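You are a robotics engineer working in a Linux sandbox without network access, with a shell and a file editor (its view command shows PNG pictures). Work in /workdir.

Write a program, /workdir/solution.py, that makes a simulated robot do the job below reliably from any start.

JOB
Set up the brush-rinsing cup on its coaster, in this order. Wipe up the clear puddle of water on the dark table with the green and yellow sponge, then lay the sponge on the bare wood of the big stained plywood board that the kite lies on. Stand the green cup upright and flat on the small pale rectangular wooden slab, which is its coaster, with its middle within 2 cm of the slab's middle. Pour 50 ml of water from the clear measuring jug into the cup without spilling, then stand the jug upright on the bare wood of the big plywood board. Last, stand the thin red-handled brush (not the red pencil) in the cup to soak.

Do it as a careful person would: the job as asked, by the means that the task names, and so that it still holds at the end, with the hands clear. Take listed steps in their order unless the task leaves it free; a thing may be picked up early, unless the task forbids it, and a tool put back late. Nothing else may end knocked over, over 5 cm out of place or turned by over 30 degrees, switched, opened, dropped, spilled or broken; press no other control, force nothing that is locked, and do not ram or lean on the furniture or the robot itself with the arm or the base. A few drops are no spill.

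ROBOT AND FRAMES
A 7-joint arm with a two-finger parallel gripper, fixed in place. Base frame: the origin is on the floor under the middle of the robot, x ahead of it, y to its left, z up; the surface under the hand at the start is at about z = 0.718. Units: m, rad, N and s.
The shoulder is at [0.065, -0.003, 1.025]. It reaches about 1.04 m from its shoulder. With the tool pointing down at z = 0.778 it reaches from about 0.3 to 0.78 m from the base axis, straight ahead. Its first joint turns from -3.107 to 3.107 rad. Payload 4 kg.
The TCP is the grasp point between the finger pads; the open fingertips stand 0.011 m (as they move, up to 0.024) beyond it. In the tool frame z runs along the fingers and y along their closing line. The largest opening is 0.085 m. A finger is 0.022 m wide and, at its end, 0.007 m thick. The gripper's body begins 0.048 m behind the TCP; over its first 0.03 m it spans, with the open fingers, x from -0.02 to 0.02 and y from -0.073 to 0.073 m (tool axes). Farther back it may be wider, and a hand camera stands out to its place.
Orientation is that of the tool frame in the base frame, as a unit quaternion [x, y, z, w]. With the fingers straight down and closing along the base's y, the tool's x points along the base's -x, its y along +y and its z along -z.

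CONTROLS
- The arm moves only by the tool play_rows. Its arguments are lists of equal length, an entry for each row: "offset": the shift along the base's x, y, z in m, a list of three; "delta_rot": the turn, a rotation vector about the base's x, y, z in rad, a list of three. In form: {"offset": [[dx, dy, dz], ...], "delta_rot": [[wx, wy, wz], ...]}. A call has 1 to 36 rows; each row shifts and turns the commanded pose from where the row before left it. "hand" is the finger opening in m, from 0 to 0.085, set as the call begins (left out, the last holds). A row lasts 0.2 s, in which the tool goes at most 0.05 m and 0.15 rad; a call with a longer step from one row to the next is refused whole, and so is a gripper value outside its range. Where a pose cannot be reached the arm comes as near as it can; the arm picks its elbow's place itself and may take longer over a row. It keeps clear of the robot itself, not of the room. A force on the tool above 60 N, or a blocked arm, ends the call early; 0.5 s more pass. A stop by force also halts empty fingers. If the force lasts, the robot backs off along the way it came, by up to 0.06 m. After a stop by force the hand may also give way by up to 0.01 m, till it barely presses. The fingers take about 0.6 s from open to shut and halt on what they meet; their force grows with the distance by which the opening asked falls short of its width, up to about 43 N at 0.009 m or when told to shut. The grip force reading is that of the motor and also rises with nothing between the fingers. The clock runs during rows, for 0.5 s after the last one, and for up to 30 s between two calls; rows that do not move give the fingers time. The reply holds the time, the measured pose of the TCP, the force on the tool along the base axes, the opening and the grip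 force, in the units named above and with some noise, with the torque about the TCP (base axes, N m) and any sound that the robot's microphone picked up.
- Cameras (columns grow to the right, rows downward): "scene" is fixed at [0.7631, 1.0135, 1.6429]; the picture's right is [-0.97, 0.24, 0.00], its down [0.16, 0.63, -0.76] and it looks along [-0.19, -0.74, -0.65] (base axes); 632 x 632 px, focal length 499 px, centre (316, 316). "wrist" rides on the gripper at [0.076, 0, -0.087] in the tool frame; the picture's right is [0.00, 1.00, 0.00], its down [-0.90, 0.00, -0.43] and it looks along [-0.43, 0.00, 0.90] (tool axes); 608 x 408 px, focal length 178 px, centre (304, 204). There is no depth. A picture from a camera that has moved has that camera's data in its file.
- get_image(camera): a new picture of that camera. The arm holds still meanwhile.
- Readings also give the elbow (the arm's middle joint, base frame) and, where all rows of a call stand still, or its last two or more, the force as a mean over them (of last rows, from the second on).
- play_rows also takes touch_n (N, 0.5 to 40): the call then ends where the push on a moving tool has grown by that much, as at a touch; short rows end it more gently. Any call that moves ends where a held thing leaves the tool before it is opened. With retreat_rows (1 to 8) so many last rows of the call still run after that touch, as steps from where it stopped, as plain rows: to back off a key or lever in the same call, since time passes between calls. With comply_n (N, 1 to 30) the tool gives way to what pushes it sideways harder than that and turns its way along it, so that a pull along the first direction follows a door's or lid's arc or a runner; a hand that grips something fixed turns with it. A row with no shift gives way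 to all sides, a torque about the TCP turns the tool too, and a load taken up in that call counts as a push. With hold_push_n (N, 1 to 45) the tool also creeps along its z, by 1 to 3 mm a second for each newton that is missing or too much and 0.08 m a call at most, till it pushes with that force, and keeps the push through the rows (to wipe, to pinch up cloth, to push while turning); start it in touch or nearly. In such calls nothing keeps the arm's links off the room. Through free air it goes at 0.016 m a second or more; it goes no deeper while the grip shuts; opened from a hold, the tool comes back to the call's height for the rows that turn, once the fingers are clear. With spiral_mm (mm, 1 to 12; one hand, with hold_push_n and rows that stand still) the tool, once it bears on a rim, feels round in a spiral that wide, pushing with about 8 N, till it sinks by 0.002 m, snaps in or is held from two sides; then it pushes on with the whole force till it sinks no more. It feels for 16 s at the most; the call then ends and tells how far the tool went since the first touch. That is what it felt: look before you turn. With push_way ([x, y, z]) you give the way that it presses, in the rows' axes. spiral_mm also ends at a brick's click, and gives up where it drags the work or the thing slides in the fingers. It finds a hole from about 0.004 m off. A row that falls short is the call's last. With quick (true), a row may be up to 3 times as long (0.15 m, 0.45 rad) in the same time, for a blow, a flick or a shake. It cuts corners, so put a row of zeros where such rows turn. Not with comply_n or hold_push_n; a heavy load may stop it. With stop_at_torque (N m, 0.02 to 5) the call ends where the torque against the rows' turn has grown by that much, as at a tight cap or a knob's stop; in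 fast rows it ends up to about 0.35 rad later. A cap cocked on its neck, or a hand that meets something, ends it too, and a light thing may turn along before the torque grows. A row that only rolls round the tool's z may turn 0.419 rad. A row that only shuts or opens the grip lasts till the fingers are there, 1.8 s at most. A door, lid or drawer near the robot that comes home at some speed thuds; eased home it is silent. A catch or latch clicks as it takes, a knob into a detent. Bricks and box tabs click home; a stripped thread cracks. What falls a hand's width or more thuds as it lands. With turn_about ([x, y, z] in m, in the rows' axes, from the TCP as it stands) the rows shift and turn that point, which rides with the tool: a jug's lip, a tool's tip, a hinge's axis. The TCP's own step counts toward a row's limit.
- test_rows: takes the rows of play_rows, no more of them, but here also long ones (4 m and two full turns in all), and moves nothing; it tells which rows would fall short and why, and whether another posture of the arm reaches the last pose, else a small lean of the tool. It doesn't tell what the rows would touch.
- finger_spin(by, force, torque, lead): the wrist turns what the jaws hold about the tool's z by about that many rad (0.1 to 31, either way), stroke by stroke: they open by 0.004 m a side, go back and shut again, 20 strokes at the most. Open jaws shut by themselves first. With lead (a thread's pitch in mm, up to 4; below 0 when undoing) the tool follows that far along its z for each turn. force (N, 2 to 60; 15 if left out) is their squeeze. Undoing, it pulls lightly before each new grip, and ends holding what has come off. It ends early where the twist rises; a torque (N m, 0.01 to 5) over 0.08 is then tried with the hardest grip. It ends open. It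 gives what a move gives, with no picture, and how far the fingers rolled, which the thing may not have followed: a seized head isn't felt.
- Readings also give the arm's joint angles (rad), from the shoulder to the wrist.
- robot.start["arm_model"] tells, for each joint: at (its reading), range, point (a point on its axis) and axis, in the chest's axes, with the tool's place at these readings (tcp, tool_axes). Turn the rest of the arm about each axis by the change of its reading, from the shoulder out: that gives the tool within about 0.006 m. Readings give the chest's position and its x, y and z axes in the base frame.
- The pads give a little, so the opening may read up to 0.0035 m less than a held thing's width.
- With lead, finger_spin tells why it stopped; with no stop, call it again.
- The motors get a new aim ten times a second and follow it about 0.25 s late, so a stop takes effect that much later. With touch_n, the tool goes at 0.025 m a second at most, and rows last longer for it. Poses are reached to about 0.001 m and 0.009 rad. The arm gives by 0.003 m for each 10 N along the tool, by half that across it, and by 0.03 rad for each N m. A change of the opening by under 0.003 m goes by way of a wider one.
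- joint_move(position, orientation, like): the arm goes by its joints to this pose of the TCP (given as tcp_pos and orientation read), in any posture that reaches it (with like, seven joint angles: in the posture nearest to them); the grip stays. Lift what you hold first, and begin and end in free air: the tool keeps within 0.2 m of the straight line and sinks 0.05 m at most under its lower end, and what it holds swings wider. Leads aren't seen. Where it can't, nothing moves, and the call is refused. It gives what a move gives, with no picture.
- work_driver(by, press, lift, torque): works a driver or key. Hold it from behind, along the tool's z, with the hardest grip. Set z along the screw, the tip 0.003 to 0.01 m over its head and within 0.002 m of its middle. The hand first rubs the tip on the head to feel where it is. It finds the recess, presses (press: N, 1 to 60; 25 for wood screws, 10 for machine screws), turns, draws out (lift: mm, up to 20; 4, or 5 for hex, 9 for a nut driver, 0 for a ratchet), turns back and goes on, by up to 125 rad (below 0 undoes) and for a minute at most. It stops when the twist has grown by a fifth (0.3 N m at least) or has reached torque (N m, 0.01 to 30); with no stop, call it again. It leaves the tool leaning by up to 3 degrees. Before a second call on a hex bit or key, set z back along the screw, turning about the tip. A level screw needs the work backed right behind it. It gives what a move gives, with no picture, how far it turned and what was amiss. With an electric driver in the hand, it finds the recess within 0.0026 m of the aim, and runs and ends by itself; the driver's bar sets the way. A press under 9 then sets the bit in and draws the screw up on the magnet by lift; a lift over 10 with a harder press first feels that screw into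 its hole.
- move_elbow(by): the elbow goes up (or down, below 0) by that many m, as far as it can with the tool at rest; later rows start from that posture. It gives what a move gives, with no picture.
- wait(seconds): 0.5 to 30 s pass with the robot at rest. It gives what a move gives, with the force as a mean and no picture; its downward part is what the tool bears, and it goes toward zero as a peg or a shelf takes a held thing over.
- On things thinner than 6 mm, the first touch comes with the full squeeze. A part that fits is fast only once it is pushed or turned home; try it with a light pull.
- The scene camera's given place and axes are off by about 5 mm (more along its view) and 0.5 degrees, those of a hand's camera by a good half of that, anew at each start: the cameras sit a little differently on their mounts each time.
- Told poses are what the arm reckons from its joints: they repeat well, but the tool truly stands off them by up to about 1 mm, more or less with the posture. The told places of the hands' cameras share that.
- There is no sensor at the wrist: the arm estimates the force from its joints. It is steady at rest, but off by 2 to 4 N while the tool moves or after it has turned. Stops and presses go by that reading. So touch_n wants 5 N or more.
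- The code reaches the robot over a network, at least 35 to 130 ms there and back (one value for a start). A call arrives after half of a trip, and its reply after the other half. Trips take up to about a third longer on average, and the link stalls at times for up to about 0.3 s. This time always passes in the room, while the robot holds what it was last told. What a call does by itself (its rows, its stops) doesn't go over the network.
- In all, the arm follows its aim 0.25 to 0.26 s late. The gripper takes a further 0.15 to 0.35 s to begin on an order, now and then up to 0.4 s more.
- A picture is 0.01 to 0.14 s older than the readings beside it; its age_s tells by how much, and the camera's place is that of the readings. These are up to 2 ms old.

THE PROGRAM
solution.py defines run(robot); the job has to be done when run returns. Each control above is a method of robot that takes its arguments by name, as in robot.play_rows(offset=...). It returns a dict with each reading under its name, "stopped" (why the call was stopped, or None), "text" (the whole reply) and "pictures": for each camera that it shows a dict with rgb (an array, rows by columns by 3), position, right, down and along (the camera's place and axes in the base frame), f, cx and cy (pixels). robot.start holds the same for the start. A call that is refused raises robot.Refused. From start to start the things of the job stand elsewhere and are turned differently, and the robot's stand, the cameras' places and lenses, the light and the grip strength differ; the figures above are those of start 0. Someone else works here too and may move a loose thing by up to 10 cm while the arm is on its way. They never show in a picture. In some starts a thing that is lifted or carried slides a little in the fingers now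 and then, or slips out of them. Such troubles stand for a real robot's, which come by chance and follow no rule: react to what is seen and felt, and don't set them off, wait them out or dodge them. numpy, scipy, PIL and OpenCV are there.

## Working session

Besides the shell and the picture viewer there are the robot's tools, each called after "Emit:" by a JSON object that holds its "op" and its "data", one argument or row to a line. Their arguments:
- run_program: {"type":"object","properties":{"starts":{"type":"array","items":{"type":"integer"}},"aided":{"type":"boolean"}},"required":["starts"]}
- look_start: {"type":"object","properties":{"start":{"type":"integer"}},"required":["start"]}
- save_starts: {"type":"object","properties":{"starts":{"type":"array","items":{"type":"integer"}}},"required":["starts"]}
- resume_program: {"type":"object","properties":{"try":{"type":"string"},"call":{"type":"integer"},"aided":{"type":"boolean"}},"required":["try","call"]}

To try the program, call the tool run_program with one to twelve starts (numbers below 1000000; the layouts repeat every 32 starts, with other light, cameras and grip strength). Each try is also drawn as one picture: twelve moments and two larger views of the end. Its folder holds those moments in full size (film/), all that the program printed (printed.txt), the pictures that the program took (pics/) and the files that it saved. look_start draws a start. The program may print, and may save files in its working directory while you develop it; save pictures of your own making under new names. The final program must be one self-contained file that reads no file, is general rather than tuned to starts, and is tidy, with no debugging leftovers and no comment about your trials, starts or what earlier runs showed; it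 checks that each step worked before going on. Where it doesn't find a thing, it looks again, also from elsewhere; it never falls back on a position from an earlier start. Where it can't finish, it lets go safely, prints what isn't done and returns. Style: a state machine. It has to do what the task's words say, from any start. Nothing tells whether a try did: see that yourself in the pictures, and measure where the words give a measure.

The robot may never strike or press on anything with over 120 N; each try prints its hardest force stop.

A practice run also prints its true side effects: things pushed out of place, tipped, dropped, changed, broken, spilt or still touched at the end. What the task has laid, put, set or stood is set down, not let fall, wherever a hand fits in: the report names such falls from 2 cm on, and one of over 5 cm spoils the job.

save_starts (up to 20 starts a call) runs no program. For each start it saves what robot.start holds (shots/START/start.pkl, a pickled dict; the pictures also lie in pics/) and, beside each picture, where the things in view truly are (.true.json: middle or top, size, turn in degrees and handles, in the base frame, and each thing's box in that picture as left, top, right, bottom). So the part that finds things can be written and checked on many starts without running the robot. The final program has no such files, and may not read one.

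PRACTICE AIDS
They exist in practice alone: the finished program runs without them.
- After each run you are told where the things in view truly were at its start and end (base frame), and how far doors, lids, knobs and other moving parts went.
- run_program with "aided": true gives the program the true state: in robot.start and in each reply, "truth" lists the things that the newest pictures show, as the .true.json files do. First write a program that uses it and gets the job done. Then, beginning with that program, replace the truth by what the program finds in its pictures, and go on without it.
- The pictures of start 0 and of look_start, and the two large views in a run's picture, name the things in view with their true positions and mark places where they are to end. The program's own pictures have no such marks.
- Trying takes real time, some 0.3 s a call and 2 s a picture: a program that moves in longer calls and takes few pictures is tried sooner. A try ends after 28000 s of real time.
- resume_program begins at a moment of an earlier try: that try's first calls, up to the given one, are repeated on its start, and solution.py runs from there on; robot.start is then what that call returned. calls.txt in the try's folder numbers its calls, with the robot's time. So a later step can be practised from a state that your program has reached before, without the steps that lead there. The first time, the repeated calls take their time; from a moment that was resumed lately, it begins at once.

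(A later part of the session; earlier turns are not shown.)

```bash
cd /workdir/dev; cat parts/30_things.py
```

```text
# ---------------------------------------------------------------- things

def box(length, width, height):
    """The corners of a box that stands on its origin."""
    return np.array([[x, y, z] for x in (-0.5, 0.5) for y in (-0.5, 0.5) for z in (0, 1)]
                    ) * [length, width, height]


def patch(xs, ys, z):
    return np.array([[x, y, z] for x in xs for y in ys], float)


def box_surface(length, width, height):
    xs, ys = (np.linspace(-d / 2, d / 2, int(d / 0.008) + 2) for d in (length, width))
    return np.vstack([patch(xs, ys, z) for z in np.arange(height, 0, -0.015)])


def rectangle(length, width, z):
    """Points along the edges of a level rectangle."""
    xs, ys = (np.linspace(-d / 2, d / 2, int(d / 0.005) + 2) for d in (length, width))
    return np.vstack([patch(xs, ys[[0, -1]], z), patch(xs[[0, -1]], ys, z)])


def vessel_surface(foot_radius, rim_radius, height):
    rings = np.linspace((foot_radius, 0), (rim_radius, height), int(height / 0.012) + 1)
    return np.vstack([circle(radius, z, 32) for radius, z in rings])


def best_of(scored, least=-np.inf):
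    """Of (score, item) pairs, the item with the highest score; None if none is above the least."""
    DBG("best of", [round(float(s), 2) for s in sorted(s for s, _ in scored)[-1:]]) if least > 0 else None
    return max([(least, None), *scored], key=lambda pair: pair[0])[1]


def best_rectangle(grid, evidence, length, width):
    """The pose at which a rectangle has the most evidence inside and the least round it."""
    border = 0.012
    half = int((np.hypot(length, width) / 2 + border) / grid.step) + 2
    x, y = np.mgrid[-half:half + 1, -half:half + 1] * grid.step
    scored = []
    for yaw in np.radians(np.arange(-90, 90, 6)):
        beyond = np.maximum(np.abs(x * np.cos(yaw) + y * np.sin(yaw)) - length / 2,
                            np.abs(y * np.cos(yaw) - x * np.sin(yaw)) - width / 2)
        inside, around = beyond <= 0, (beyond > 0) & (beyond < border)
        score = cv2.filter2D(evidence, -1, inside / inside.sum() - around / around.sum(),
                             borderType=cv2.BORDER_REPLICATE)
        scored.append((score.max(), standing(grid.peak(score), TABLE_Z, yaw)))
    return best_of(scored)


class Thing:
    """A thing of the job, with its convex shape and points all over its surface."""

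    name, shape, surface = "", None, None
    SLIDES, REACHES = [0.01, 0.01, 0, 0, 0, 0.15], (8, 5, 3, 2)
    PLAY = [0.004, 0.001, 0.004, 0.005, 0.2, 0.005]
    RASTER = 0.004

    def __init__(self, slab=None):
        self.pose, self.slab = None, slab

    def body(self):
        return self.pose(self.shape)

    def middle(self):
        return self.body().mean(0)

    def edge(self, view):
        raise NotImplementedError

    def curve(self, view, pose):
        return silhouette(view, pose, self.shape)

    def slides(self, views, pose):
        """How far a guess may be off, in the ways that these views can tell."""
        return self.SLIDES

    def resting(self, spot, yaw=0.0):
        """Its pose where it rests at a spot: on the slab, or else on the table."""
        on_slab = self.slab and self.slab.pose and self.slab.distance(spot) < 0
        return standing(spot, TABLE_Z + (Slab.HEIGHT if on_slab else 0), yaw)

    def fit(self, views, pose):
        """The pose tuned to these views, and how well the best of them agrees."""
        shares = np.array([view.covers(pose(self.curve(view, pose))) for view in views])
        views = [view for view, share in zip(views, shares) if share > 0.3]
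        if not views:
            return pose, 0.0
        pose, agreement = fit_pose([self.edge(view) for view in views],
                                   [self.curve(view, pose) for view in views],
                                   pose, self.slides(views, pose), self.REACHES)
        return pose, np.max(agreement / np.maximum(shares[shares > 0.3], 0.8))

    def area(self, anywhere):
        if anywhere or self.pose is None:
            return Grid(AREA_LOW, AREA_HIGH, self.RASTER)
        return Grid.around(self.middle(), 0.22, self.RASTER)

    def guess(self, views, grid):
        """Roughly the pose within the grid that suits these views best."""
        raise NotImplementedError

    def looks_right(self, views, pose):
        """Whether what lies within its outline there is like this thing."""
        raise NotImplementedError

    def search(self, views, anywhere=False, least_agreement=0.55):
        """Its pose as these views show it, or None. As a rule it is sought near its last place."""
        fits = [self.fit(views, self.guess(views, self.area(anywhere)))]
        if self.pose is not None:
            fits.append(self.fit(views, self.resting(self.pose.p, self.pose.yaw)))
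            if fits[1][1] > fits[0][1] - 0.03:
                fits.reverse()
        DBG(self.name, *[(round(a, 2), p.p.round(4).tolist(), round(np.degrees(p.yaw), 1), bool(self.looks_right(views, p))) for p, a in fits])
        return next((pose for pose, agreement in fits
                     if agreement > least_agreement and self.looks_right(views, pose)), None)

    def seems_unmoved(self, view):
        """Whether as much of its outline as this view covers is where it was."""
        curve = self.curve(view, self.pose)
        pose, (agreement,) = fit_pose([self.edge(view)], [curve], self.pose,
                                      [0.004, 0.004, 0.001, 0, 0, 0.02], (8, 5, 3))
        DBG(self.name, "unmoved", round(agreement / max(view.covers(pose(curve)), 0.01), 2), round(view.covers(pose(curve)), 2), round(1e3 * apart(pose.p, self.pose.p), 1))
        return agreement >= 0.5 * view.covers(pose(curve)) and apart(pose.p, self.pose.p) < 0.007

    def in_hand(self, view, tool, pose):
        """Its pose in the fingers, given the one expected; None where it has left them."""
        raise NotImplementedError


class Slab(Thing):
    name = "slab"
    LENGTH, WIDTH, HEIGHT = 0.16, 0.11, 0.009
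    shape, surface = box(LENGTH, WIDTH, HEIGHT), box_surface(LENGTH, WIDTH, HEIGHT)

    def edge(self, view):
        return Edge(view, view.rgb[..., 0], 10)

    def guess(self, views, grid):
        passed, shown = votes(views, is_pale_wood, grid.points(TABLE_Z + self.HEIGHT))
        return best_rectangle(grid, (passed + 0.05) / (shown + 0.1), self.LENGTH, self.WIDTH)

    def looks_right(self, views, pose):
        inner, outer = (pose(rectangle(self.LENGTH + d, self.WIDTH + d, self.HEIGHT))
                        for d in (-0.016, 0.03))
        return share_of(views, is_table, inner) < 0.15 and share_of(views, is_pale_wood, outer) < 0.2

    def distance(self, points):
        """How far these points lie outside its edges, seen from above."""
        local = (np.asarray(points)[..., :2] - self.pose.p[:2]) @ self.pose.R[:2, :2]
        return (np.abs(local) - [self.LENGTH / 2, self.WIDTH / 2]).max(-1)


class Sponge(Thing):
    name = "sponge"
    LENGTH, WIDTH, HEIGHT = 0.097, 0.065, 0.03
    shape = (box(LENGTH - 0.02, WIDTH - 0.02, HEIGHT)[:, None] + circle(0.01, 0, 16)).reshape(-1, 3)
    surface = box_surface(LENGTH, WIDTH, HEIGHT)
    REACHES = (12, 8, 5, 3)

    def edge(self, view):
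        return Edge(view, np.clip(sponginess(view.rgb), 0.2, 0.6), 0.04)

    def guess(self, views, grid):
        passed, shown = votes(views, is_sponge, grid.points(TABLE_Z + 0.7 * self.HEIGHT))
        pose = best_rectangle(grid, passed / (shown + 0.1), self.LENGTH, self.WIDTH)
        return self.resting(pose.p, pose.yaw)

    def looks_right(self, views, pose):
        return share_of(views, lambda rgb: sponginess(rgb) > 0.25, pose(self.surface)) > 0.6

    def in_hand(self, view, tool, pose):
        """The fingers squeeze it out of shape, so only its colour counts."""
        return pose if self.looks_right([view], pose) else None


class Cup(Thing):
    name = "cup"
    RADIUS, FOOT, HEIGHT = 0.0393, 0.032, 0.0847
    BORE, TAPER, FLOOR = 0.0308, 0.074, 0.003
    shape = np.vstack([circle(RADIUS, HEIGHT), circle(FOOT, 0.002)])
    surface = vessel_surface(FOOT, RADIUS, HEIGHT)
    SLIDES, REACHES = [0.01, 0.01, 0, 0, 0, 0], (16, 8, 4, 2)
    PLAY = [0.004, 0.001, 0.004, 0.005, 0.2, 0.005]
    RASTER = 0.003

    def edge(self, view):
        return Edge(view, tealness(view.rgb), 5)

    def guess(self, views, grid):
        """At the rim's height, its mouth is the widest round within the teal."""
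        passed, shown = votes(views, is_teal, grid.points(TABLE_Z + self.HEIGHT + 0.004))
        teal = morph(passed > 0.5 * shown, cv2.MORPH_CLOSE, 2)
        for largest in blobs(teal, 1)[:1]:
            teal = grid.inside(cv2.convexHull(grid.places(largest).astype(np.float32))[:, 0])
        return self.resting(grid.peak(blur(ndimage.distance_transform_edt(teal), 1.0)))

    def looks_right(self, views, pose):
        return share_of(views, is_teal, pose(self.surface)) > 0.25

    def in_hand(self, view, tool, pose):
        """It can slide and swing between the pads, so its outline is sought from several starts."""
        edge, hold, fits = self.edge(view), tool.inverse() @ pose, []
        for swing, slide in itertools.product((0, 0.17, -0.17), (0, 0.012, 0.024)):
            moved = tool.nudged([0, 0, slide, 0, swing, 0])
            for reaches in (12, 8), (5, 3, 2):
                curve = hold(self.curve(view, moved @ hold))
                moved, (agreement,) = fit_pose([edge], [curve], moved, self.PLAY, reaches)
            fits.append((agreement / max(view.covers(moved(curve)), 0.35), moved @ hold))
        return best_of(fits, 0.45)

    def content(self, view):
        """The millilitres of water in it, read from the water line on its far wall."""
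        def water_line(height):
            return view.project(self.pose(circle(self.BORE + self.TAPER * height, height)))

        fits = []
        for start in np.arange(0.012, 0.08, 0.008):
            mouth = view.on_level(water_line(start), self.pose.p[2] + self.HEIGHT) - self.pose.p
            visible = np.hypot(mouth[:, 0], mouth[:, 1]) < 0.031
            if visible.mean() > 0.12:
                edge = Edge(view, -paleness(view.rgb), 0.05, usable=visible)
                (rise,), (agreement,) = fit_outlines([edge], lambda s: [water_line(start + s[0])],
                                                     [0.02], (3, 2, 2))
                fits.append((agreement / visible.mean() - 10 * abs(rise), start + rise))
        DBG("level", np.round(sorted(fits)[-3:], 4).tolist())
        if not fits or max(fits)[0] < 0.6:
            raise Trouble("the water line in the cup is not to be seen")
        low, high = self.BORE + self.TAPER * np.array([self.FLOOR, max(fits)[1]])
        return 1e6 * np.pi * (high ** 3 - low ** 3) / (3 * self.TAPER)


class Jug(Thing):
    """Its x points to the spout; the handle is on the other side."""

    name = "jug"
    RADIUS, FOOT, HEIGHT = 0.0588, 0.052, 0.1446
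    RIM = circle(RADIUS + np.interp(np.abs(wrap(np.radians(np.arange(0, 360, 3)))),
                                    np.radians([0, 4, 8, 12, 16, 22, 28, 44]),
                                    [0.0113, 0.0109, 0.009, 0.0069, 0.0048, 0.0023, 0.0009, 0]),
                 HEIGHT, 120)
    HANDLE = np.vstack([patch(np.linspace(-0.068, -0.097, 5), [-0.006, 0.006], 0.13)]
                       + [patch([-0.097], [-0.006, 0.006], z) for z in np.arange(0.04, 0.13, 0.01)])
    LIP, WATER_EDGE = RIM[0], (0.048, 0.018)
    REACHES, RASTER = (4, 3, 2), 0.002
    PLAY = [0.001, 0.0002, 0.001, 0.002, 0.015, 0.015]
    shape = np.vstack([RIM, circle(FOOT, 0.0)])
    surface = np.vstack([vessel_surface(FOOT, RADIUS, HEIGHT), LIP, HANDLE * [1.05, 1.8, 1]])

    def edge(self, view):
        return Edge(view, sheen(view.rgb), 0.005, line=True)

    def curve(self, view, pose):
        return self.RIM

    def slides(self, views, pose):
        spout = pose(self.RIM[range(-6, 7)])
        return self.SLIDES if any(view.covers(spout) > 0.9 for view in views) else Cup.SLIDES

    def guess(self, views, grid):
        """Its rim and the edge of its water are two pale rings, one above the other."""
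        def lines(points):
            return sum(sample(ridge, view.project(points)) for view, ridge in zip(views, ridges))

        def rings(radius, height, width):
            ring = np.exp(-((np.hypot(*np.mgrid[-34:35, -34:35]) * grid.step - radius) / width) ** 2)
            return cv2.filter2D(lines(grid.points(TABLE_Z + height)), -1, ring,
                                borderType=cv2.BORDER_CONSTANT).clip(0)

        def likeness(pose):
            beside = [pose.shifted(pose.R @ [0, y, 0]) for y in (-0.028, 0, 0.028)]
            veil = 0
            for view in views:
                rgb, seen = view.colours([side(self.HANDLE) for side in beside])
                left, handle, right = paleness(rgb)
                clear = seen.all(0) & is_veiled(rgb[1]) & (rgb[1].mean(-1) < 190)
                veil += np.mean(np.clip(handle - (left + right) / 2, 0, 0.1) * clear)
            return lines(pose(self.RIM)).sum() + 3 * veil

        ridges = [pale_lines(view) for view in views]
        spot = grid.peak(rings(self.RADIUS, self.HEIGHT, 0.002) * rings(*self.WATER_EDGE, 0.003))
        return max((self.resting(spot, yaw) for yaw in np.radians(np.arange(0, 360, 4))), key=likeness)

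    def looks_right(self, views, pose):
        radius, height = self.WATER_EDGE
        rings = pose([circle(radius + wider, height) for wider in (-0.002, 0, 0.002)])
        marks = [(sample(pale_lines(view), view.project(rings)).max(0) > 0.008)[view.colours(rings[1])[1]]
                 for view in views]
        return sum(m.sum() for m in marks) > 0.55 * sum(len(m) for m in marks)

    def in_hand(self, view, tool, pose):
        """Of several fits of its rim and foot, the one that lies on the brightest lines counts."""
        layer, hold, fits = sheen(view.rgb), tool.inverse() @ pose, []
        lines = np.clip((blur(layer, 1.2) - blur(layer, 3)) / 0.03, -0.3, 1) * view.open
        edges = [Edge(view, layer, 0.01, line=True)] * 2
        rings = [hold(self.RIM * [0.985, 0.985, 1]), hold(circle(self.FOOT - 0.001, 0.003, 40))]
        for swing, slide in itertools.product((0, 0.09, -0.09), np.arange(0, 0.028, 0.006)):
            moved, _ = fit_pose(edges, rings, tool.nudged([0, 0, slide, 0, swing, 0]), self.PLAY,
                                (12, 12, 8, 5, 3, 2))
            uv = view.project(moved(np.vstack(rings)))
            fits.append((sample(lines, uv).sum() / (view.shows(uv).sum() + 1), moved @ hold))
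        return best_of(fits, 0.36)


class Brush(Thing):
    """Its origin is the tip of the bristles, and its x points out of them."""

    name = "brush"
    LENGTH, HEAD, THICKNESS = 0.173, 0.038, 0.007
    shape = box(LENGTH, 0.013, THICKNESS) - [LENGTH / 2, 0, THICKNESS / 2]
    surface = patch(np.linspace(-LENGTH, 0, 24), [0], 0)
    BRISTLES = patch(np.linspace(-0.015, -0.005, 5), [-0.003, 0, 0.003], 0)
    FERRULE = patch(np.linspace(-0.033, -0.025, 4), [-0.003, 0, 0.003], 0)
    SHAFT = patch(np.linspace(-0.09, -0.042, 12), [-0.001, 0.001], 0)
    RASTER = 0.0015

    def search(self, views, anywhere=False, least_agreement=0.5):
        """Looks for a red stick with a metal ferrule and pale bristles, which no pencil has."""
        grid = self.area(anywhere)
        level = TABLE_Z + self.THICKNESS / 2
        passed, shown = votes(views, is_red, grid.points(level))
        scored = []
        for blob in blobs(morph(passed > 0.4 * shown, cv2.MORPH_CLOSE, 3), 120):
            places = grid.places(blob)
            middle = places.mean(0)
            axes = np.linalg.svd(places - middle, full_matrices=False)[2]
            along, across = axes @ (places - middle).T
            if not 0.07 < np.ptp(along) < 0.15 or across.std() > 0.004:
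                continue
            for way, end in (axes[0], along.max()), (-axes[0], -along.min()):
                pose = standing(middle + (end + self.HEAD) * way, level, bearing(way))
                score = (share_of(views, is_pale_wood, pose(self.BRISTLES))
                         * share_of(views, lambda rgb: paleness(rgb) > -0.3, pose(self.FERRULE)))
                DBG("brush", round(score, 2), round(np.ptp(along), 3), pose.p.round(4))
                scored.append((score, pose))
        return best_of(scored, least_agreement)

    def seems_unmoved(self, view):
        DBG("brush unmoved", share_of([view], is_red, self.pose(self.SHAFT)), share_of([view], is_red, self.pose(self.FERRULE)))
        return (share_of([view], is_red, self.pose(self.SHAFT)) > 0.5
                and share_of([view], is_red, self.pose(self.FERRULE)) < 0.5)

    def in_hand(self, view, tool, pose):
        """The end of the red shows how far it has slid, and its width how far it has swung."""
        xs, ys = np.arange(-0.095, 0.01, 0.0005), np.arange(-0.009, 0.009, 0.0001)
        red = redness(view.colours(pose(patch(xs, ys, 0)).reshape(len(xs), -1, 3))[0])
        shaft = ndimage.gaussian_filter(red, (2, 10)).max(1)
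        if shaft[:30].mean() < 25:
            return None
        end = 30 + np.argmax(shaft[30:] < 0.5 * shaft[:30].mean())
        slope = ndimage.gaussian_filter1d(red[:end].mean(0), 4, order=1)
        farther = self.THICKNESS / max(ys[slope.argmin()] - ys[slope.argmax()], 0.004)
        neck = pose([xs[end], 0, 0])
        if abs(farther - 1) > 0.12:
            neck = view.pose.p + farther * (neck - view.pose.p)
        along = unit(neck - pose(pose.inverse()(tool(PAD_CORNER)) * [1, 0, 0]))
        across = unit(pose.R[:, 1] - (pose.R[:, 1] @ along) * along)
        DBG("brush in hand", round(xs[end] + self.HEAD, 4), round(farther, 2), round(shaft[:30].mean()))
        return Pose(neck + self.HEAD * along, np.c_[along, across, np.cross(along, across)])

    def stands_in(self, cup, views):
        """Whether every view shows its handle leaning out of the cup, in one and the same way."""
        def likeness(yaw, lean):
            up = np.sin(lean) * heading(yaw) + np.cos(lean) * UP
            rest = cup.pose.p + cup.HEIGHT * UP + 0.0335 * heading(yaw)
            shaft = rest + np.linspace(0.005, 0.06, 12)[:, None] * up
            return min(sample(red, view.project(shaft)).mean() for view, red in zip(views, reds))

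        reds = [morph(is_red(v.rgb), cv2.MORPH_DILATE, 2).astype(np.float32) for v in views]
        best = max(likeness(yaw, lean) for yaw in np.radians(np.arange(0, 360, 3))
                   for lean in np.radians(np.arange(6, 42, 4)))
        DBG("brush stands", best)
        return best > 0.7


def find_water(views, grid, least_area):
    """The wet patches of the table, largest first. Water looks pale from every side; gloss not."""
    veil, light, tint = np.full((3, *grid.x.shape), np.inf)
    table = 0
    for view in views:
        rgb, seen = view.colours(grid.points(TABLE_Z))
        rgb, seen = blur(rgb, 1.0), ndimage.minimum_filter(seen, 5)
        wood = seen & is_table(rgb)
        table = table + 2.0 * wood - seen
        if wood.any():
            for least, measure in (veil, paleness), (light, brightness), (tint, sponginess):
                layer = measure(rgb)
                np.minimum(least, layer - np.median(layer[wood]), out=least, where=seen)
    wet = (np.abs(veil - 0.28) < 0.16) & (np.abs(light - 0.2) < 0.35) & (tint < 0.04)
    wet = morph(wet, cv2.MORPH_OPEN, 1)
    patches = []
    for blob in blobs(wet, least_area / grid.step ** 2):
        around = morph(blob, cv2.MORPH_DILATE, 0.012 / grid.step) & ~wet & np.isfinite(veil)
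        if around.any() and np.mean(table[around] >= 0) > 0.7:
            patches.append(grid.places(ndimage.binary_fill_holes(blob)))
    return patches


class Ground:
    """Where the table and the big board are bare."""

    def __init__(self):
        self.grid = Grid(AREA_LOW, AREA_HIGH, 0.003)
        self.table, self.board = np.zeros((2, *self.grid.x.shape), bool)

    def map_table(self, views, unblocked_views, puddle):
        """What the things of the job stand on counts as table."""
        points = self.grid.points(TABLE_Z)
        passed, shown = votes(unblocked_views, is_table, points)
        bare = (passed >= 0.5 * shown) & (votes(views, is_table, points)[1] > 0)
        bare |= cKDTree(puddle).query(points[..., :2], distance_upper_bound=0.01)[0] < 0.01
        self.table = blur(bare, 1.5) > 0.5

    def map_board(self, view):
        """Notes the bare plywood as far as this view covers it; specks of stain don't count."""
        rgb, seen = view.colours(self.grid.points(BOARD_Z))
        seen &= self.grid.distance_to(view.pose.p) < 1.3 * (view.pose.p[2] - BOARD_Z)
        bare = np.where(seen, is_plywood(rgb), self.board)
        bare = morph(morph(bare, cv2.MORPH_OPEN, 1), cv2.MORPH_CLOSE, 2)
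        bare &= ~(seen & (rgb.min(-1) > 170) & ~is_plywood(rgb))
        areas = blobs(morph(bare, cv2.MORPH_OPEN, 5), 0.03 / self.grid.step ** 2)
        if areas:
            self.board = areas[0]

    def is_on_board(self, thing):
        board = ndimage.binary_fill_holes(self.board)
        foot = thing.surface[thing.surface[:, 2] < 0.02]
        return self.grid.read(board, thing.pose(foot)).mean() > 0.9

    def board_spot(self, taken):
        """The middle of the roomiest bare wood near the robot, clear of (place, radius) pairs."""
        bare = self.board.copy()
        for place, radius in taken:
            bare &= self.grid.distance_to(place) > radius
        room = ndimage.distance_transform_edt(np.pad(bare, 1))[1:-1, 1:-1] * self.grid.step
        if room.max() < 0.05:
            raise Trouble("no bare wood is free on the big board")
        reach = self.grid.distance_to([0, 0])
        roomiest = self.grid.peak(room - 0.08 * reach)
        return self.grid.peak(np.minimum(room, 0.08) - 0.06 * reach
                              - (self.grid.distance_to(roomiest) > 0.02))


def fit_mount(views, things):
    """How the hand camera sits on its mount: the step that makes its views of things agree."""
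    pairs = [(view, k, thing.curve(view, thing.pose))
             for view in views for k, thing in enumerate(things)]
    pairs = [(view, k, curve) for view, k, curve in pairs if view.covers(things[k].pose(curve)) > 0.5]

    def pixels(step):
        for view in views:
            view.pose = view.told.nudged(step[:6])
        poses = [thing.pose.nudged(s) for thing, s in zip(things, step[6:].reshape(-1, 6))]
        return [view.project(poses[k](curve)) for view, k, curve in pairs]

    step, agreement = fit_outlines([things[k].edge(view) for view, k, _ in pairs], pixels,
                                   MOUNT_SPREAD + sum((thing.SLIDES for thing in things), []),
                                   (12, 8, 5, 3, 2))
    pixels(step)
    DBG("mount", np.round(step[:6] * 1000, 2), agreement.round(2))
    return step[:6]
```

```bash
cd /workdir/dev; cat parts/40_arm.py parts/50_hand.py
```

```text
# ---------------------------------------------------------------- arm

class Trouble(Exception):
    """A step did not go as it should."""


class Kinematics:
    """The arm's joints, for telling beforehand which ways it can go."""

    MARGIN = 0.10

    def __init__(self, start):
        model = start["arm_model"]
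        chest = Pose(start["chest position"], np.transpose(start["chest axes"]))
        self.rest = np.array(model["at"])
        self.low, self.high = np.transpose(model["range"]) + [[self.MARGIN], [-self.MARGIN]]
        self.low[3] += 0.15
        self.points = chest(model["point"])
        self.axes = unit(model["axis"]) @ chest.R.T
        self.crosses = [np.cross(np.eye(3), axis) for axis in self.axes]
        self.tool = chest @ Pose(model["tcp"], np.transpose(model["tool_axes"]))
        self.pivot = at_height(self.points[0], 0)

    def forward(self, joints):
        R, shift, points, axes = np.eye(3), np.zeros(3), [], []
        for point, axis, K, a in zip(self.points, self.axes, self.crosses, joints - self.rest):
            points.append(R @ point + shift)
            axes.append(R @ axis)
            R = R @ (np.eye(3) + np.sin(a) * K + (1 - np.cos(a)) * K @ K)
            shift = points[-1] - R @ point
        return Pose(shift, R) @ self.tool, np.array(points), np.array(axes)

    def first_guess(self, goal):
        wrist = goal([0, 0, -0.31]) - self.pivot
        joints = np.array([bearing(wrist), 0.6, 0.0, 1.4, 0.0, 1.1, 0.0])
        M = self.forward(joints)[0].R.T @ goal.R
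        joints[6] = -np.arctan2(M[1, 0] - M[0, 1], M[0, 0] + M[1, 1])
        return joints

    def solve(self, goal, near=None):
        """Joint angles for a pose, or None where the arm doesn't get there."""
        joints = self.first_guess(goal) if near is None else np.array(near, float)
        for _ in range(25):
            joints = np.clip(joints, self.low, self.high)
            pose, points, axes = self.forward(joints)
            error = np.r_[goal.p - pose.p, 0.3 * turn_between(pose.R, goal.R)]
            if np.linalg.norm(error) < 5e-4:
                return joints
            J = np.vstack([np.cross(axes, pose.p - points).T, 0.3 * axes.T])
            for _ in range(2):
                step = J.T @ np.linalg.solve(J @ J.T + 1e-4 * np.eye(6), error)
                stuck = np.where(step < 0, joints <= self.low, joints >= self.high)
                if not stuck.any():
                    break
                J[:, stuck] = 0
            joints = joints + step * min(1.0, 0.3 / (np.abs(step).max() + 1e-9))
        return None

    def trace(self, poses, joints=None):
        """The joint angles along a list of poses, or None where one is out of reach."""
        chain = []
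        for pose in poses:
            solved = self.solve(pose, joints)
            if solved is None or (chain and np.abs(solved - joints).max() > 1.0):
                return None
            joints = solved
            chain.append(joints)
        return np.array(chain)

    def strain(self, chain):
        """Grows as the joints near their ends or the wrist nears being straight."""
        room = np.minimum(chain - self.low, self.high - chain).min()
        return max(0.0, 0.2 - room) + max(0.0, 0.45 - np.abs(chain[:, 5]).min())

    def polar(self, pose):
        """Bearing, reach, height, yaw against the bearing, and the lean's two parts."""
        offset = pose.p - self.pivot
        axis = np.cross(-UP, pose.R[:, 2])
        lean = axis * np.arccos(np.clip(-pose.R[2, 2], -1, 1)) / max(np.linalg.norm(axis), 1e-9)
        yaw = bearing((turn(-lean) @ pose.R)[:, 0])
        return np.r_[bearing(offset), np.hypot(*offset[:2]), offset[2],
                     wrap(yaw - bearing(offset)), (turn(-yaw * UP) @ lean)[:2]]

    def swings(self, start, goal):
        """Two lists of poses that lead round the robot's stand, one for each way of the wrist."""
        a, b = self.polar(start), self.polar(goal)
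        short = wrap(b[3] - a[3])
        for roll in (short, short - np.copysign(2 * np.pi, short)):
            b[3] = a[3] + roll
            count = int(np.abs((b - a) * [20, 35, 35, 5, 6, 6]).max()) + 2
            yield [Pose(self.pivot + reach * heading(side) + z * UP,
                        turn((side + yaw) * UP) @ turn([*lean, 0]) @ tool_axes(0))
                   for side, reach, z, yaw, *lean in np.linspace(a, b, count)]

    def best_swing(self, start, end, onward, joints):
        """The shorter swing, unless only the other keeps the last joint off its stops; or None."""
        strained = None
        for poses in self.swings(start, end):
            chain = self.trace(poses + [onward], joints)
            if chain is not None:
                if self.low[6] + 0.01 < chain[-1, 6] < self.high[6] - 0.01:
                    return poses
                strained = strained or poses
        return strained


class Arm:
    """Moves the robot and keeps its newest readings."""

    ROW_TIME, MOST_ROWS = 0.2, 36

    def __init__(self, robot):
        self.robot = robot
        self.reading = robot.start
        self.kinematics = Kinematics(robot.start)
        self.mount, self.gains = np.zeros(6), np.ones(3)
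        self.newest = View(robot.start["pictures"]["wrist"], gap=self.gap)
        self.camera = self.pose.inverse() @ self.newest.told

    @property
    def pose(self):
        return Pose(self.reading["tcp_pos"],
                    Rotation.from_quat(self.reading["orientation"]).as_matrix())

    @property
    def joints(self):
        return np.array(self.reading["joint angles"])

    @property
    def gap(self):
        return self.reading["finger_gap"]

    @property
    def touched(self):
        return "changed by as much as was asked" in self.reading["text"]

    def play(self, poses, **options):
        """One call with a row for each pose. Tells whether it ran to its end."""
        steps = list(zip([self.pose] + poses, poses))
        self.reading = self.robot.play_rows(
            offset=[(b.p - a.p).tolist() for a, b in steps],
            delta_rot=[turn_between(a.R, b.R).tolist() for a, b in steps], **options)
        DBG_READING(self, options)
        return not self.reading["stopped"]

    def follow(self, poses, speed=0.2, spin=0.6, **options):
        """Goes through the poses, easing in and out. Tells whether it got through unstopped."""
        way = [self.pose] + list(poses)
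        lengths = np.array([a.gap_to(b) for a, b in zip(way, way[1:])])
        clock = np.r_[0, np.cumsum((lengths / [speed, spin]).max(1) / self.ROW_TIME + 1e-6)]
        ramp = 0 if options.keys() & {"touch_n", "hold_push_n"} else 3
        calls = int(np.ceil(clock[-1] / (self.MOST_ROWS - ramp)))
        rows = np.arange(int(np.ceil(clock[-1] / calls)) + ramp)
        paces = np.minimum(np.minimum(rows, rows[::-1]), ramp) + 1.0
        for call in range(calls):
            times = clock[-1] * (call + np.cumsum(paces) / paces.sum()) / calls
            places = np.interp(times, clock, np.arange(len(way)))
            legs = np.minimum(places.astype(int), len(way) - 2)
            if not self.play([way[i].toward(way[i + 1], s - i) for i, s in zip(legs, places)],
                             **options):
                return False
        return True

    def move(self, poses, **options):
        """Like follow, for ways that should be free."""
        if not self.follow(poses, **options):
            raise Trouble("the arm was stopped: " + self.reading["stopped"])
        distance, angle = self.pose.gap_to(poses[-1])
        if distance > 0.008 or angle > 0.06:
            raise Trouble("the arm fell short of its aim")

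    def take_posture(self, goal, joints):
        self.reading = self.robot.joint_move(
            position=goal.p.tolist(), orientation=Rotation.from_matrix(goal.R).as_quat().tolist(),
            like=joints.tolist())
        DBG_READING(self, "posture")
        if self.reading["stopped"]:
            raise Trouble("the arm was stopped: " + self.reading["stopped"])

    def grip(self, opening):
        self.play([self.pose], hand=float(opening))

    def wait(self, seconds):
        self.reading = self.robot.wait(seconds=seconds)
        DBG_READING(self, "wait")

    def look(self):
        picture = self.robot.get_image(camera="wrist")["pictures"]["wrist"]
        DBG_PIC(self)
        self.newest = View(picture, self.mount, self.gains, self.gap)
        return self.newest

    def pose_in(self, view):
        """Where the tool was when this picture was taken."""
        return view.told @ self.camera.inverse()

    def foresee(self, pose):
        """A view that tells what the camera would cover with the tool at this pose."""
        view = copy.copy(self.newest)
        view.pose = pose @ self.camera
        return view


# ---------------------------------------------------------------- hand

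def hand_spheres(gap):
    """Spheres round the fingers, gripper, camera and wrist: x, y, z in the tool, and radius."""
    tip = np.interp(gap, [0.02, 0.06, WIDEST], [0.024, 0.019, 0.011])
    half = np.array([[x, gap / 2 + 0.0035, tip - back, 0.006]
                     for x in (-0.006, 0.006) for back in (0.005, 0.015, 0.026)]
                    + [[0, gap / 2 + 0.012, tip - 0.045, 0.018], [0, gap / 3 + 0.025, -0.062, 0.024],
                       [0.055, 0.028, -0.15, 0.028]])
    middle = [[0, 0, -0.095, 0.04], [-0.04, 0, -0.085, 0.026], [0.083, 0, -0.1, 0.024],
              [0, 0, -0.15, 0.05], [0, 0, -0.2, 0.05], [0, 0, -0.25, 0.05], [0, 0, -0.31, 0.06]]
    return np.vstack([half, half * [1, -1, 1, 1], middle])


class Hand:
    """Moves the gripper, and what it holds, between the things on the table."""

    OVER_ALL = TABLE_Z + 0.21
    POSTURE_HEIGHT = TABLE_Z + 0.28

    def __init__(self, arm, things):
        self.arm, self.kinematics, self.things = arm, arm.kinematics, things
        self.held, self.hold, self.taken_at, self.gaps = None, None, None, None
        self.stand = vessel_surface(0.09, 0.09, 0.4) + self.kinematics.pivot + TABLE_Z * UP

    def others(self, *spared):
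        return [thing for thing in self.things
                if thing.pose is not None and thing is not self.held and thing not in spared]

    def obstacles(self, *spared):
        return cKDTree(np.vstack([self.stand] + [t.pose(t.surface) for t in self.others(*spared)]))

    def spheres(self, gap, load=None, hold=None):
        if load is None:
            return hand_spheres(gap)
        points = hold(load.surface[::3])
        return np.vstack([hand_spheres(gap), np.c_[points, np.full(len(points), 0.005)]])

    @staticmethod
    def room(poses, spheres, obstacles):
        """For each pose: how near the spheres come to an obstacle, up to 0.04 m."""
        distance = obstacles.query([pose(spheres[:, :3]) for pose in poses],
                                   distance_upper_bound=0.1)[0]
        return np.minimum((distance - spheres[:, 3]).min(1), 0.04)

    def outward(self, p):
        return bearing(at_height(p, 0) - self.kinematics.pivot)

    def way_to(self, goal, least_z):
        """Poses that lead up, round and down to the goal, no higher than needed; or None."""
        start = self.arm.pose
        spheres, obstacles = self.spheres(self.arm.gap, self.held, self.hold), self.obstacles()
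        for z in np.arange(least_z, TABLE_Z + 0.42, 0.025):
            ends = [pose.raised_to(max(z, pose.p[2])) for pose in (start, goal)]
            poses = self.kinematics.best_swing(*ends, goal, self.arm.joints)
            if poses:
                room = self.room(poses, spheres, obstacles)
                if room.min() > min(0.03, room[0] - 0.003, room[-1] - 0.003):
                    return poses + [goal]
        return None

    def go(self, goal, least_z):
        way = self.way_to(goal, least_z)
        if way is None:
            raise Trouble("there is no free way for the hand")
        self.arm.move(way, **self.pace)

    @property
    def pace(self):
        if isinstance(self.held, (Cup, Jug)):
            return {"speed": 0.09, "spin": 0.35}
        return {"speed": 0.14 if self.held else 0.22, "spin": 0.7}

    def travel(self, goal):
        """Takes the empty hand over everything to a high pose, and the arm to an easy posture."""
        joints = self.kinematics.solve(goal)
        if joints is None:
            raise Trouble("a place above the table is out of reach")
        way = self.way_to(goal, self.OVER_ALL)
        if way:
            self.arm.follow(way, **self.pace)
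        if np.abs(self.arm.joints - joints).max() > 0.35 or self.arm.pose.gap_to(goal)[0] > 0.01:
            if self.arm.pose.p[2] < self.OVER_ALL + 0.015:
                self.rise()
            self.arm.take_posture(goal, joints)

    def rise(self):
        """Takes the empty hand straight up, or slantwise where that is not free or out of reach."""
        def merit(way):
            return (self.room(way, hand_spheres(self.arm.gap), self.obstacles()).min() > 0.002,
                    self.kinematics.trace(way, self.arm.joints) is not None)

        here, ways = self.arm.pose, []
        upright = tool_axes(bearing(np.cross(UP, here.R[:, 1])))
        for inward, R in itertools.product((0, 0.05, 0.1, 0.2, -0.05), (here.R, upright)):
            goal = Pose(here.p - inward * heading(self.outward(here.p)), R)
            ways.append([here.toward(goal.raised_to(self.POSTURE_HEIGHT), share)
                         for share in np.linspace(0.15, 1, 7)])
        self.arm.follow(max(ways, key=merit), speed=0.12)

    def look_down_on(self, spot, roll=0.0, higher=0.0):
        """A picture of a spot from above, with the empty hand."""
        z, outward = self.POSTURE_HEIGHT + higher, self.outward(spot)
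        for nearer, twist, lean in itertools.product((0, 0.1, 0.2), (0, 1.6, -1.6, 2.4),
                                                     (0.1, 0.3, -0.1, 0.5, -0.3, -0.5)):
            R = tool_axes(outward + roll + twist, lean)
            aim = at_height(spot, TABLE_Z + 0.04) - 0.065 * R[:, 0] - nearer * heading(outward)
            goal = Pose(aim + R[:, 2] * (z - aim[2]) / R[2, 2], R)
            if apart(goal.p, self.kinematics.pivot) > 0.24 and self.kinematics.solve(goal) is not None:
                self.travel(goal)
                return self.arm.look()
        raise Trouble("a place to look from is out of reach")

    def unblocked(self, view, *spared, tool=None):
        """The view without the parts that things hide, the held one included."""
        bodies = [thing.body() for thing in self.others(*spared)]
        bodies += [t.pose(t.HANDLE * [1.06, 2, 1]) for t in self.others(*spared) if isinstance(t, Jug)]
        if self.held:
            bodies.append(((tool or self.arm.pose_in(view)) @ self.hold)(self.held.shape))
        return view.without(*bodies)

    def look_at(self, points, R, least_z, spared=(), unlike=None):
        """Goes the least way that gives a clear sight of these points, and takes a picture."""
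        here, middle = self.arm.pose.p, np.mean(points, 0)
        forward = unit(np.cross(UP, R[:, 1]))
        places = [at_height(middle, z) - ahead * forward + aside * R[:, 1]
                  for z in least_z + np.arange(0, 0.2, 0.03) for ahead in np.arange(-0.09, 0.25, 0.03)
                  for aside in (0, 0.06, -0.06, 0.12, -0.12, 0.18, -0.18)]
        for p in sorted(places, key=lambda p: np.linalg.norm(p - here) + apart(p, middle) + 2 * p[2]):
            pose = Pose(p, R)
            view = self.arm.foresee(pose)
            if unlike is not None and apart(view.pose.p, unlike.pose.p) < 0.08:
                continue
            if (view.covers(points) > 0.95 and self.is_roomy(pose)
                    and self.unblocked(view, *spared, tool=pose).covers(points) > 0.9):
                way = self.way_to(pose, least_z)
                if way:
                    self.arm.move(way, **self.pace)
                    return self.arm.look()
        raise Trouble("there is no clear sight")

    def is_roomy(self, pose):
        spheres = self.spheres(self.arm.gap, self.held, self.hold)
        return self.room([pose], spheres, self.obstacles())[0] > 0.025

    def easiest(self, options, spheres, *spared, dearest=np.inf):
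        """Of (cost, poses) pairs, the poses with the most room and the least strain; or None."""
        obstacles, best = self.obstacles(*spared), (dearest, None)
        for cost, poses in sorted(options, key=lambda option: option[0]):
            room = self.room(poses, spheres, obstacles).min()
            cost += 40 * max(0.0, 0.025 - room)
            if room > 0.001 and cost < best[0]:
                chain = self.kinematics.trace(poses)
                if chain is not None and cost + 2 * self.kinematics.strain(chain) < best[0]:
                    best = (cost + 2 * self.kinematics.strain(chain), poses)
        DBG("easiest", round(best[0], 2)) if best[1] else None
        return best[1]

    def approach(self, ready, opening):
        """Brings the empty hand to the pose from which it takes a thing."""
        if abs(self.arm.gap - opening) > 0.003:
            self.arm.grip(opening)
        near = apart(ready.p, self.arm.pose.p) < 0.02 and self.arm.pose.gap_to(ready)[1] < 0.2
        least_z = ready.p[2] if near else self.OVER_ALL
        if self.way_to(ready, least_z) is None:
            self.travel(ready.raised_to(self.POSTURE_HEIGHT))
        self.go(ready, least_z)

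    def shut_on(self, thing, opening, gaps):
        """Grips a thing; gaps are the least and the most opening that show that it is held."""
        self.arm.grip(opening)
        self.gaps = gaps
        if not self.feels_load():
            raise Trouble(f"the fingers missed the {thing.name}")
        self.held, self.taken_at = thing, thing.pose
        self.hold = self.arm.pose.inverse() @ thing.pose

    def feels_load(self):
        return self.gaps[0] <= self.arm.gap <= self.gaps[1] and self.arm.reading["finger_force"] > 1.5

    def lift(self, by):
        self.arm.move([self.arm.pose.shifted(by * UP)], speed=0.06)

    def check_hold(self, view=None):
        """Sees that the thing is still in the fingers. Tells whether it has shifted there."""
        view = view or self.arm.look()
        tool, shape = self.arm.pose_in(view), self.held.shape
        pose = self.held.in_hand(view, tool, tool @ self.hold)
        if pose is None or not self.feels_load():
            raise Trouble(f"the {self.held.name} is not safe in the fingers")
        hold = tool.inverse() @ pose
        shifted = np.linalg.norm(hold(shape) - self.hold(shape), axis=1).max() > 0.005
        DBG(self.held.name, "in hand", ((hold @ self.hold.inverse()).p * 1e3).round(1).tolist(), np.degrees(turn_between(self.hold.R, hold.R)).round(1).tolist(), "SHIFTED" * int(shifted))
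        if shifted:
            self.hold = hold
        return shifted

    def carrying(self, pose):
        """The tool's pose that has the held thing at this pose."""
        return pose @ self.hold.inverse()

    def touch_down(self, goal, leeway=0.012):
        """Lowers the hand until it bears on something. Returns how far above the goal that was."""
        heights = []
        for _ in range(3):
            if self.arm.follow([goal.shifted(-leeway * UP)], speed=0.018, touch_n=6):
                raise Trouble("nothing was felt under the hand")
            if not self.arm.touched:
                raise Trouble("the arm was stopped: " + self.arm.reading["stopped"])
            height = self.arm.pose.p[2] - goal.p[2]
            DBG("touch", round(height, 4))
            if height < 0.003 or any(abs(height - h) < 0.002 for h in heights):
                break
            heights.append(height)
            self.arm.play([self.arm.pose.shifted(0.008 * UP)])
        return height

    def let_go(self, opening, back):
        """Opens the fingers and draws the hand back along them."""
        if self.held:
            self.held.pose = self.arm.pose @ self.hold
        self.held = None
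        self.arm.grip(opening)
        self.arm.follow([self.arm.pose @ Pose([0, 0, -back])], speed=0.07)
```

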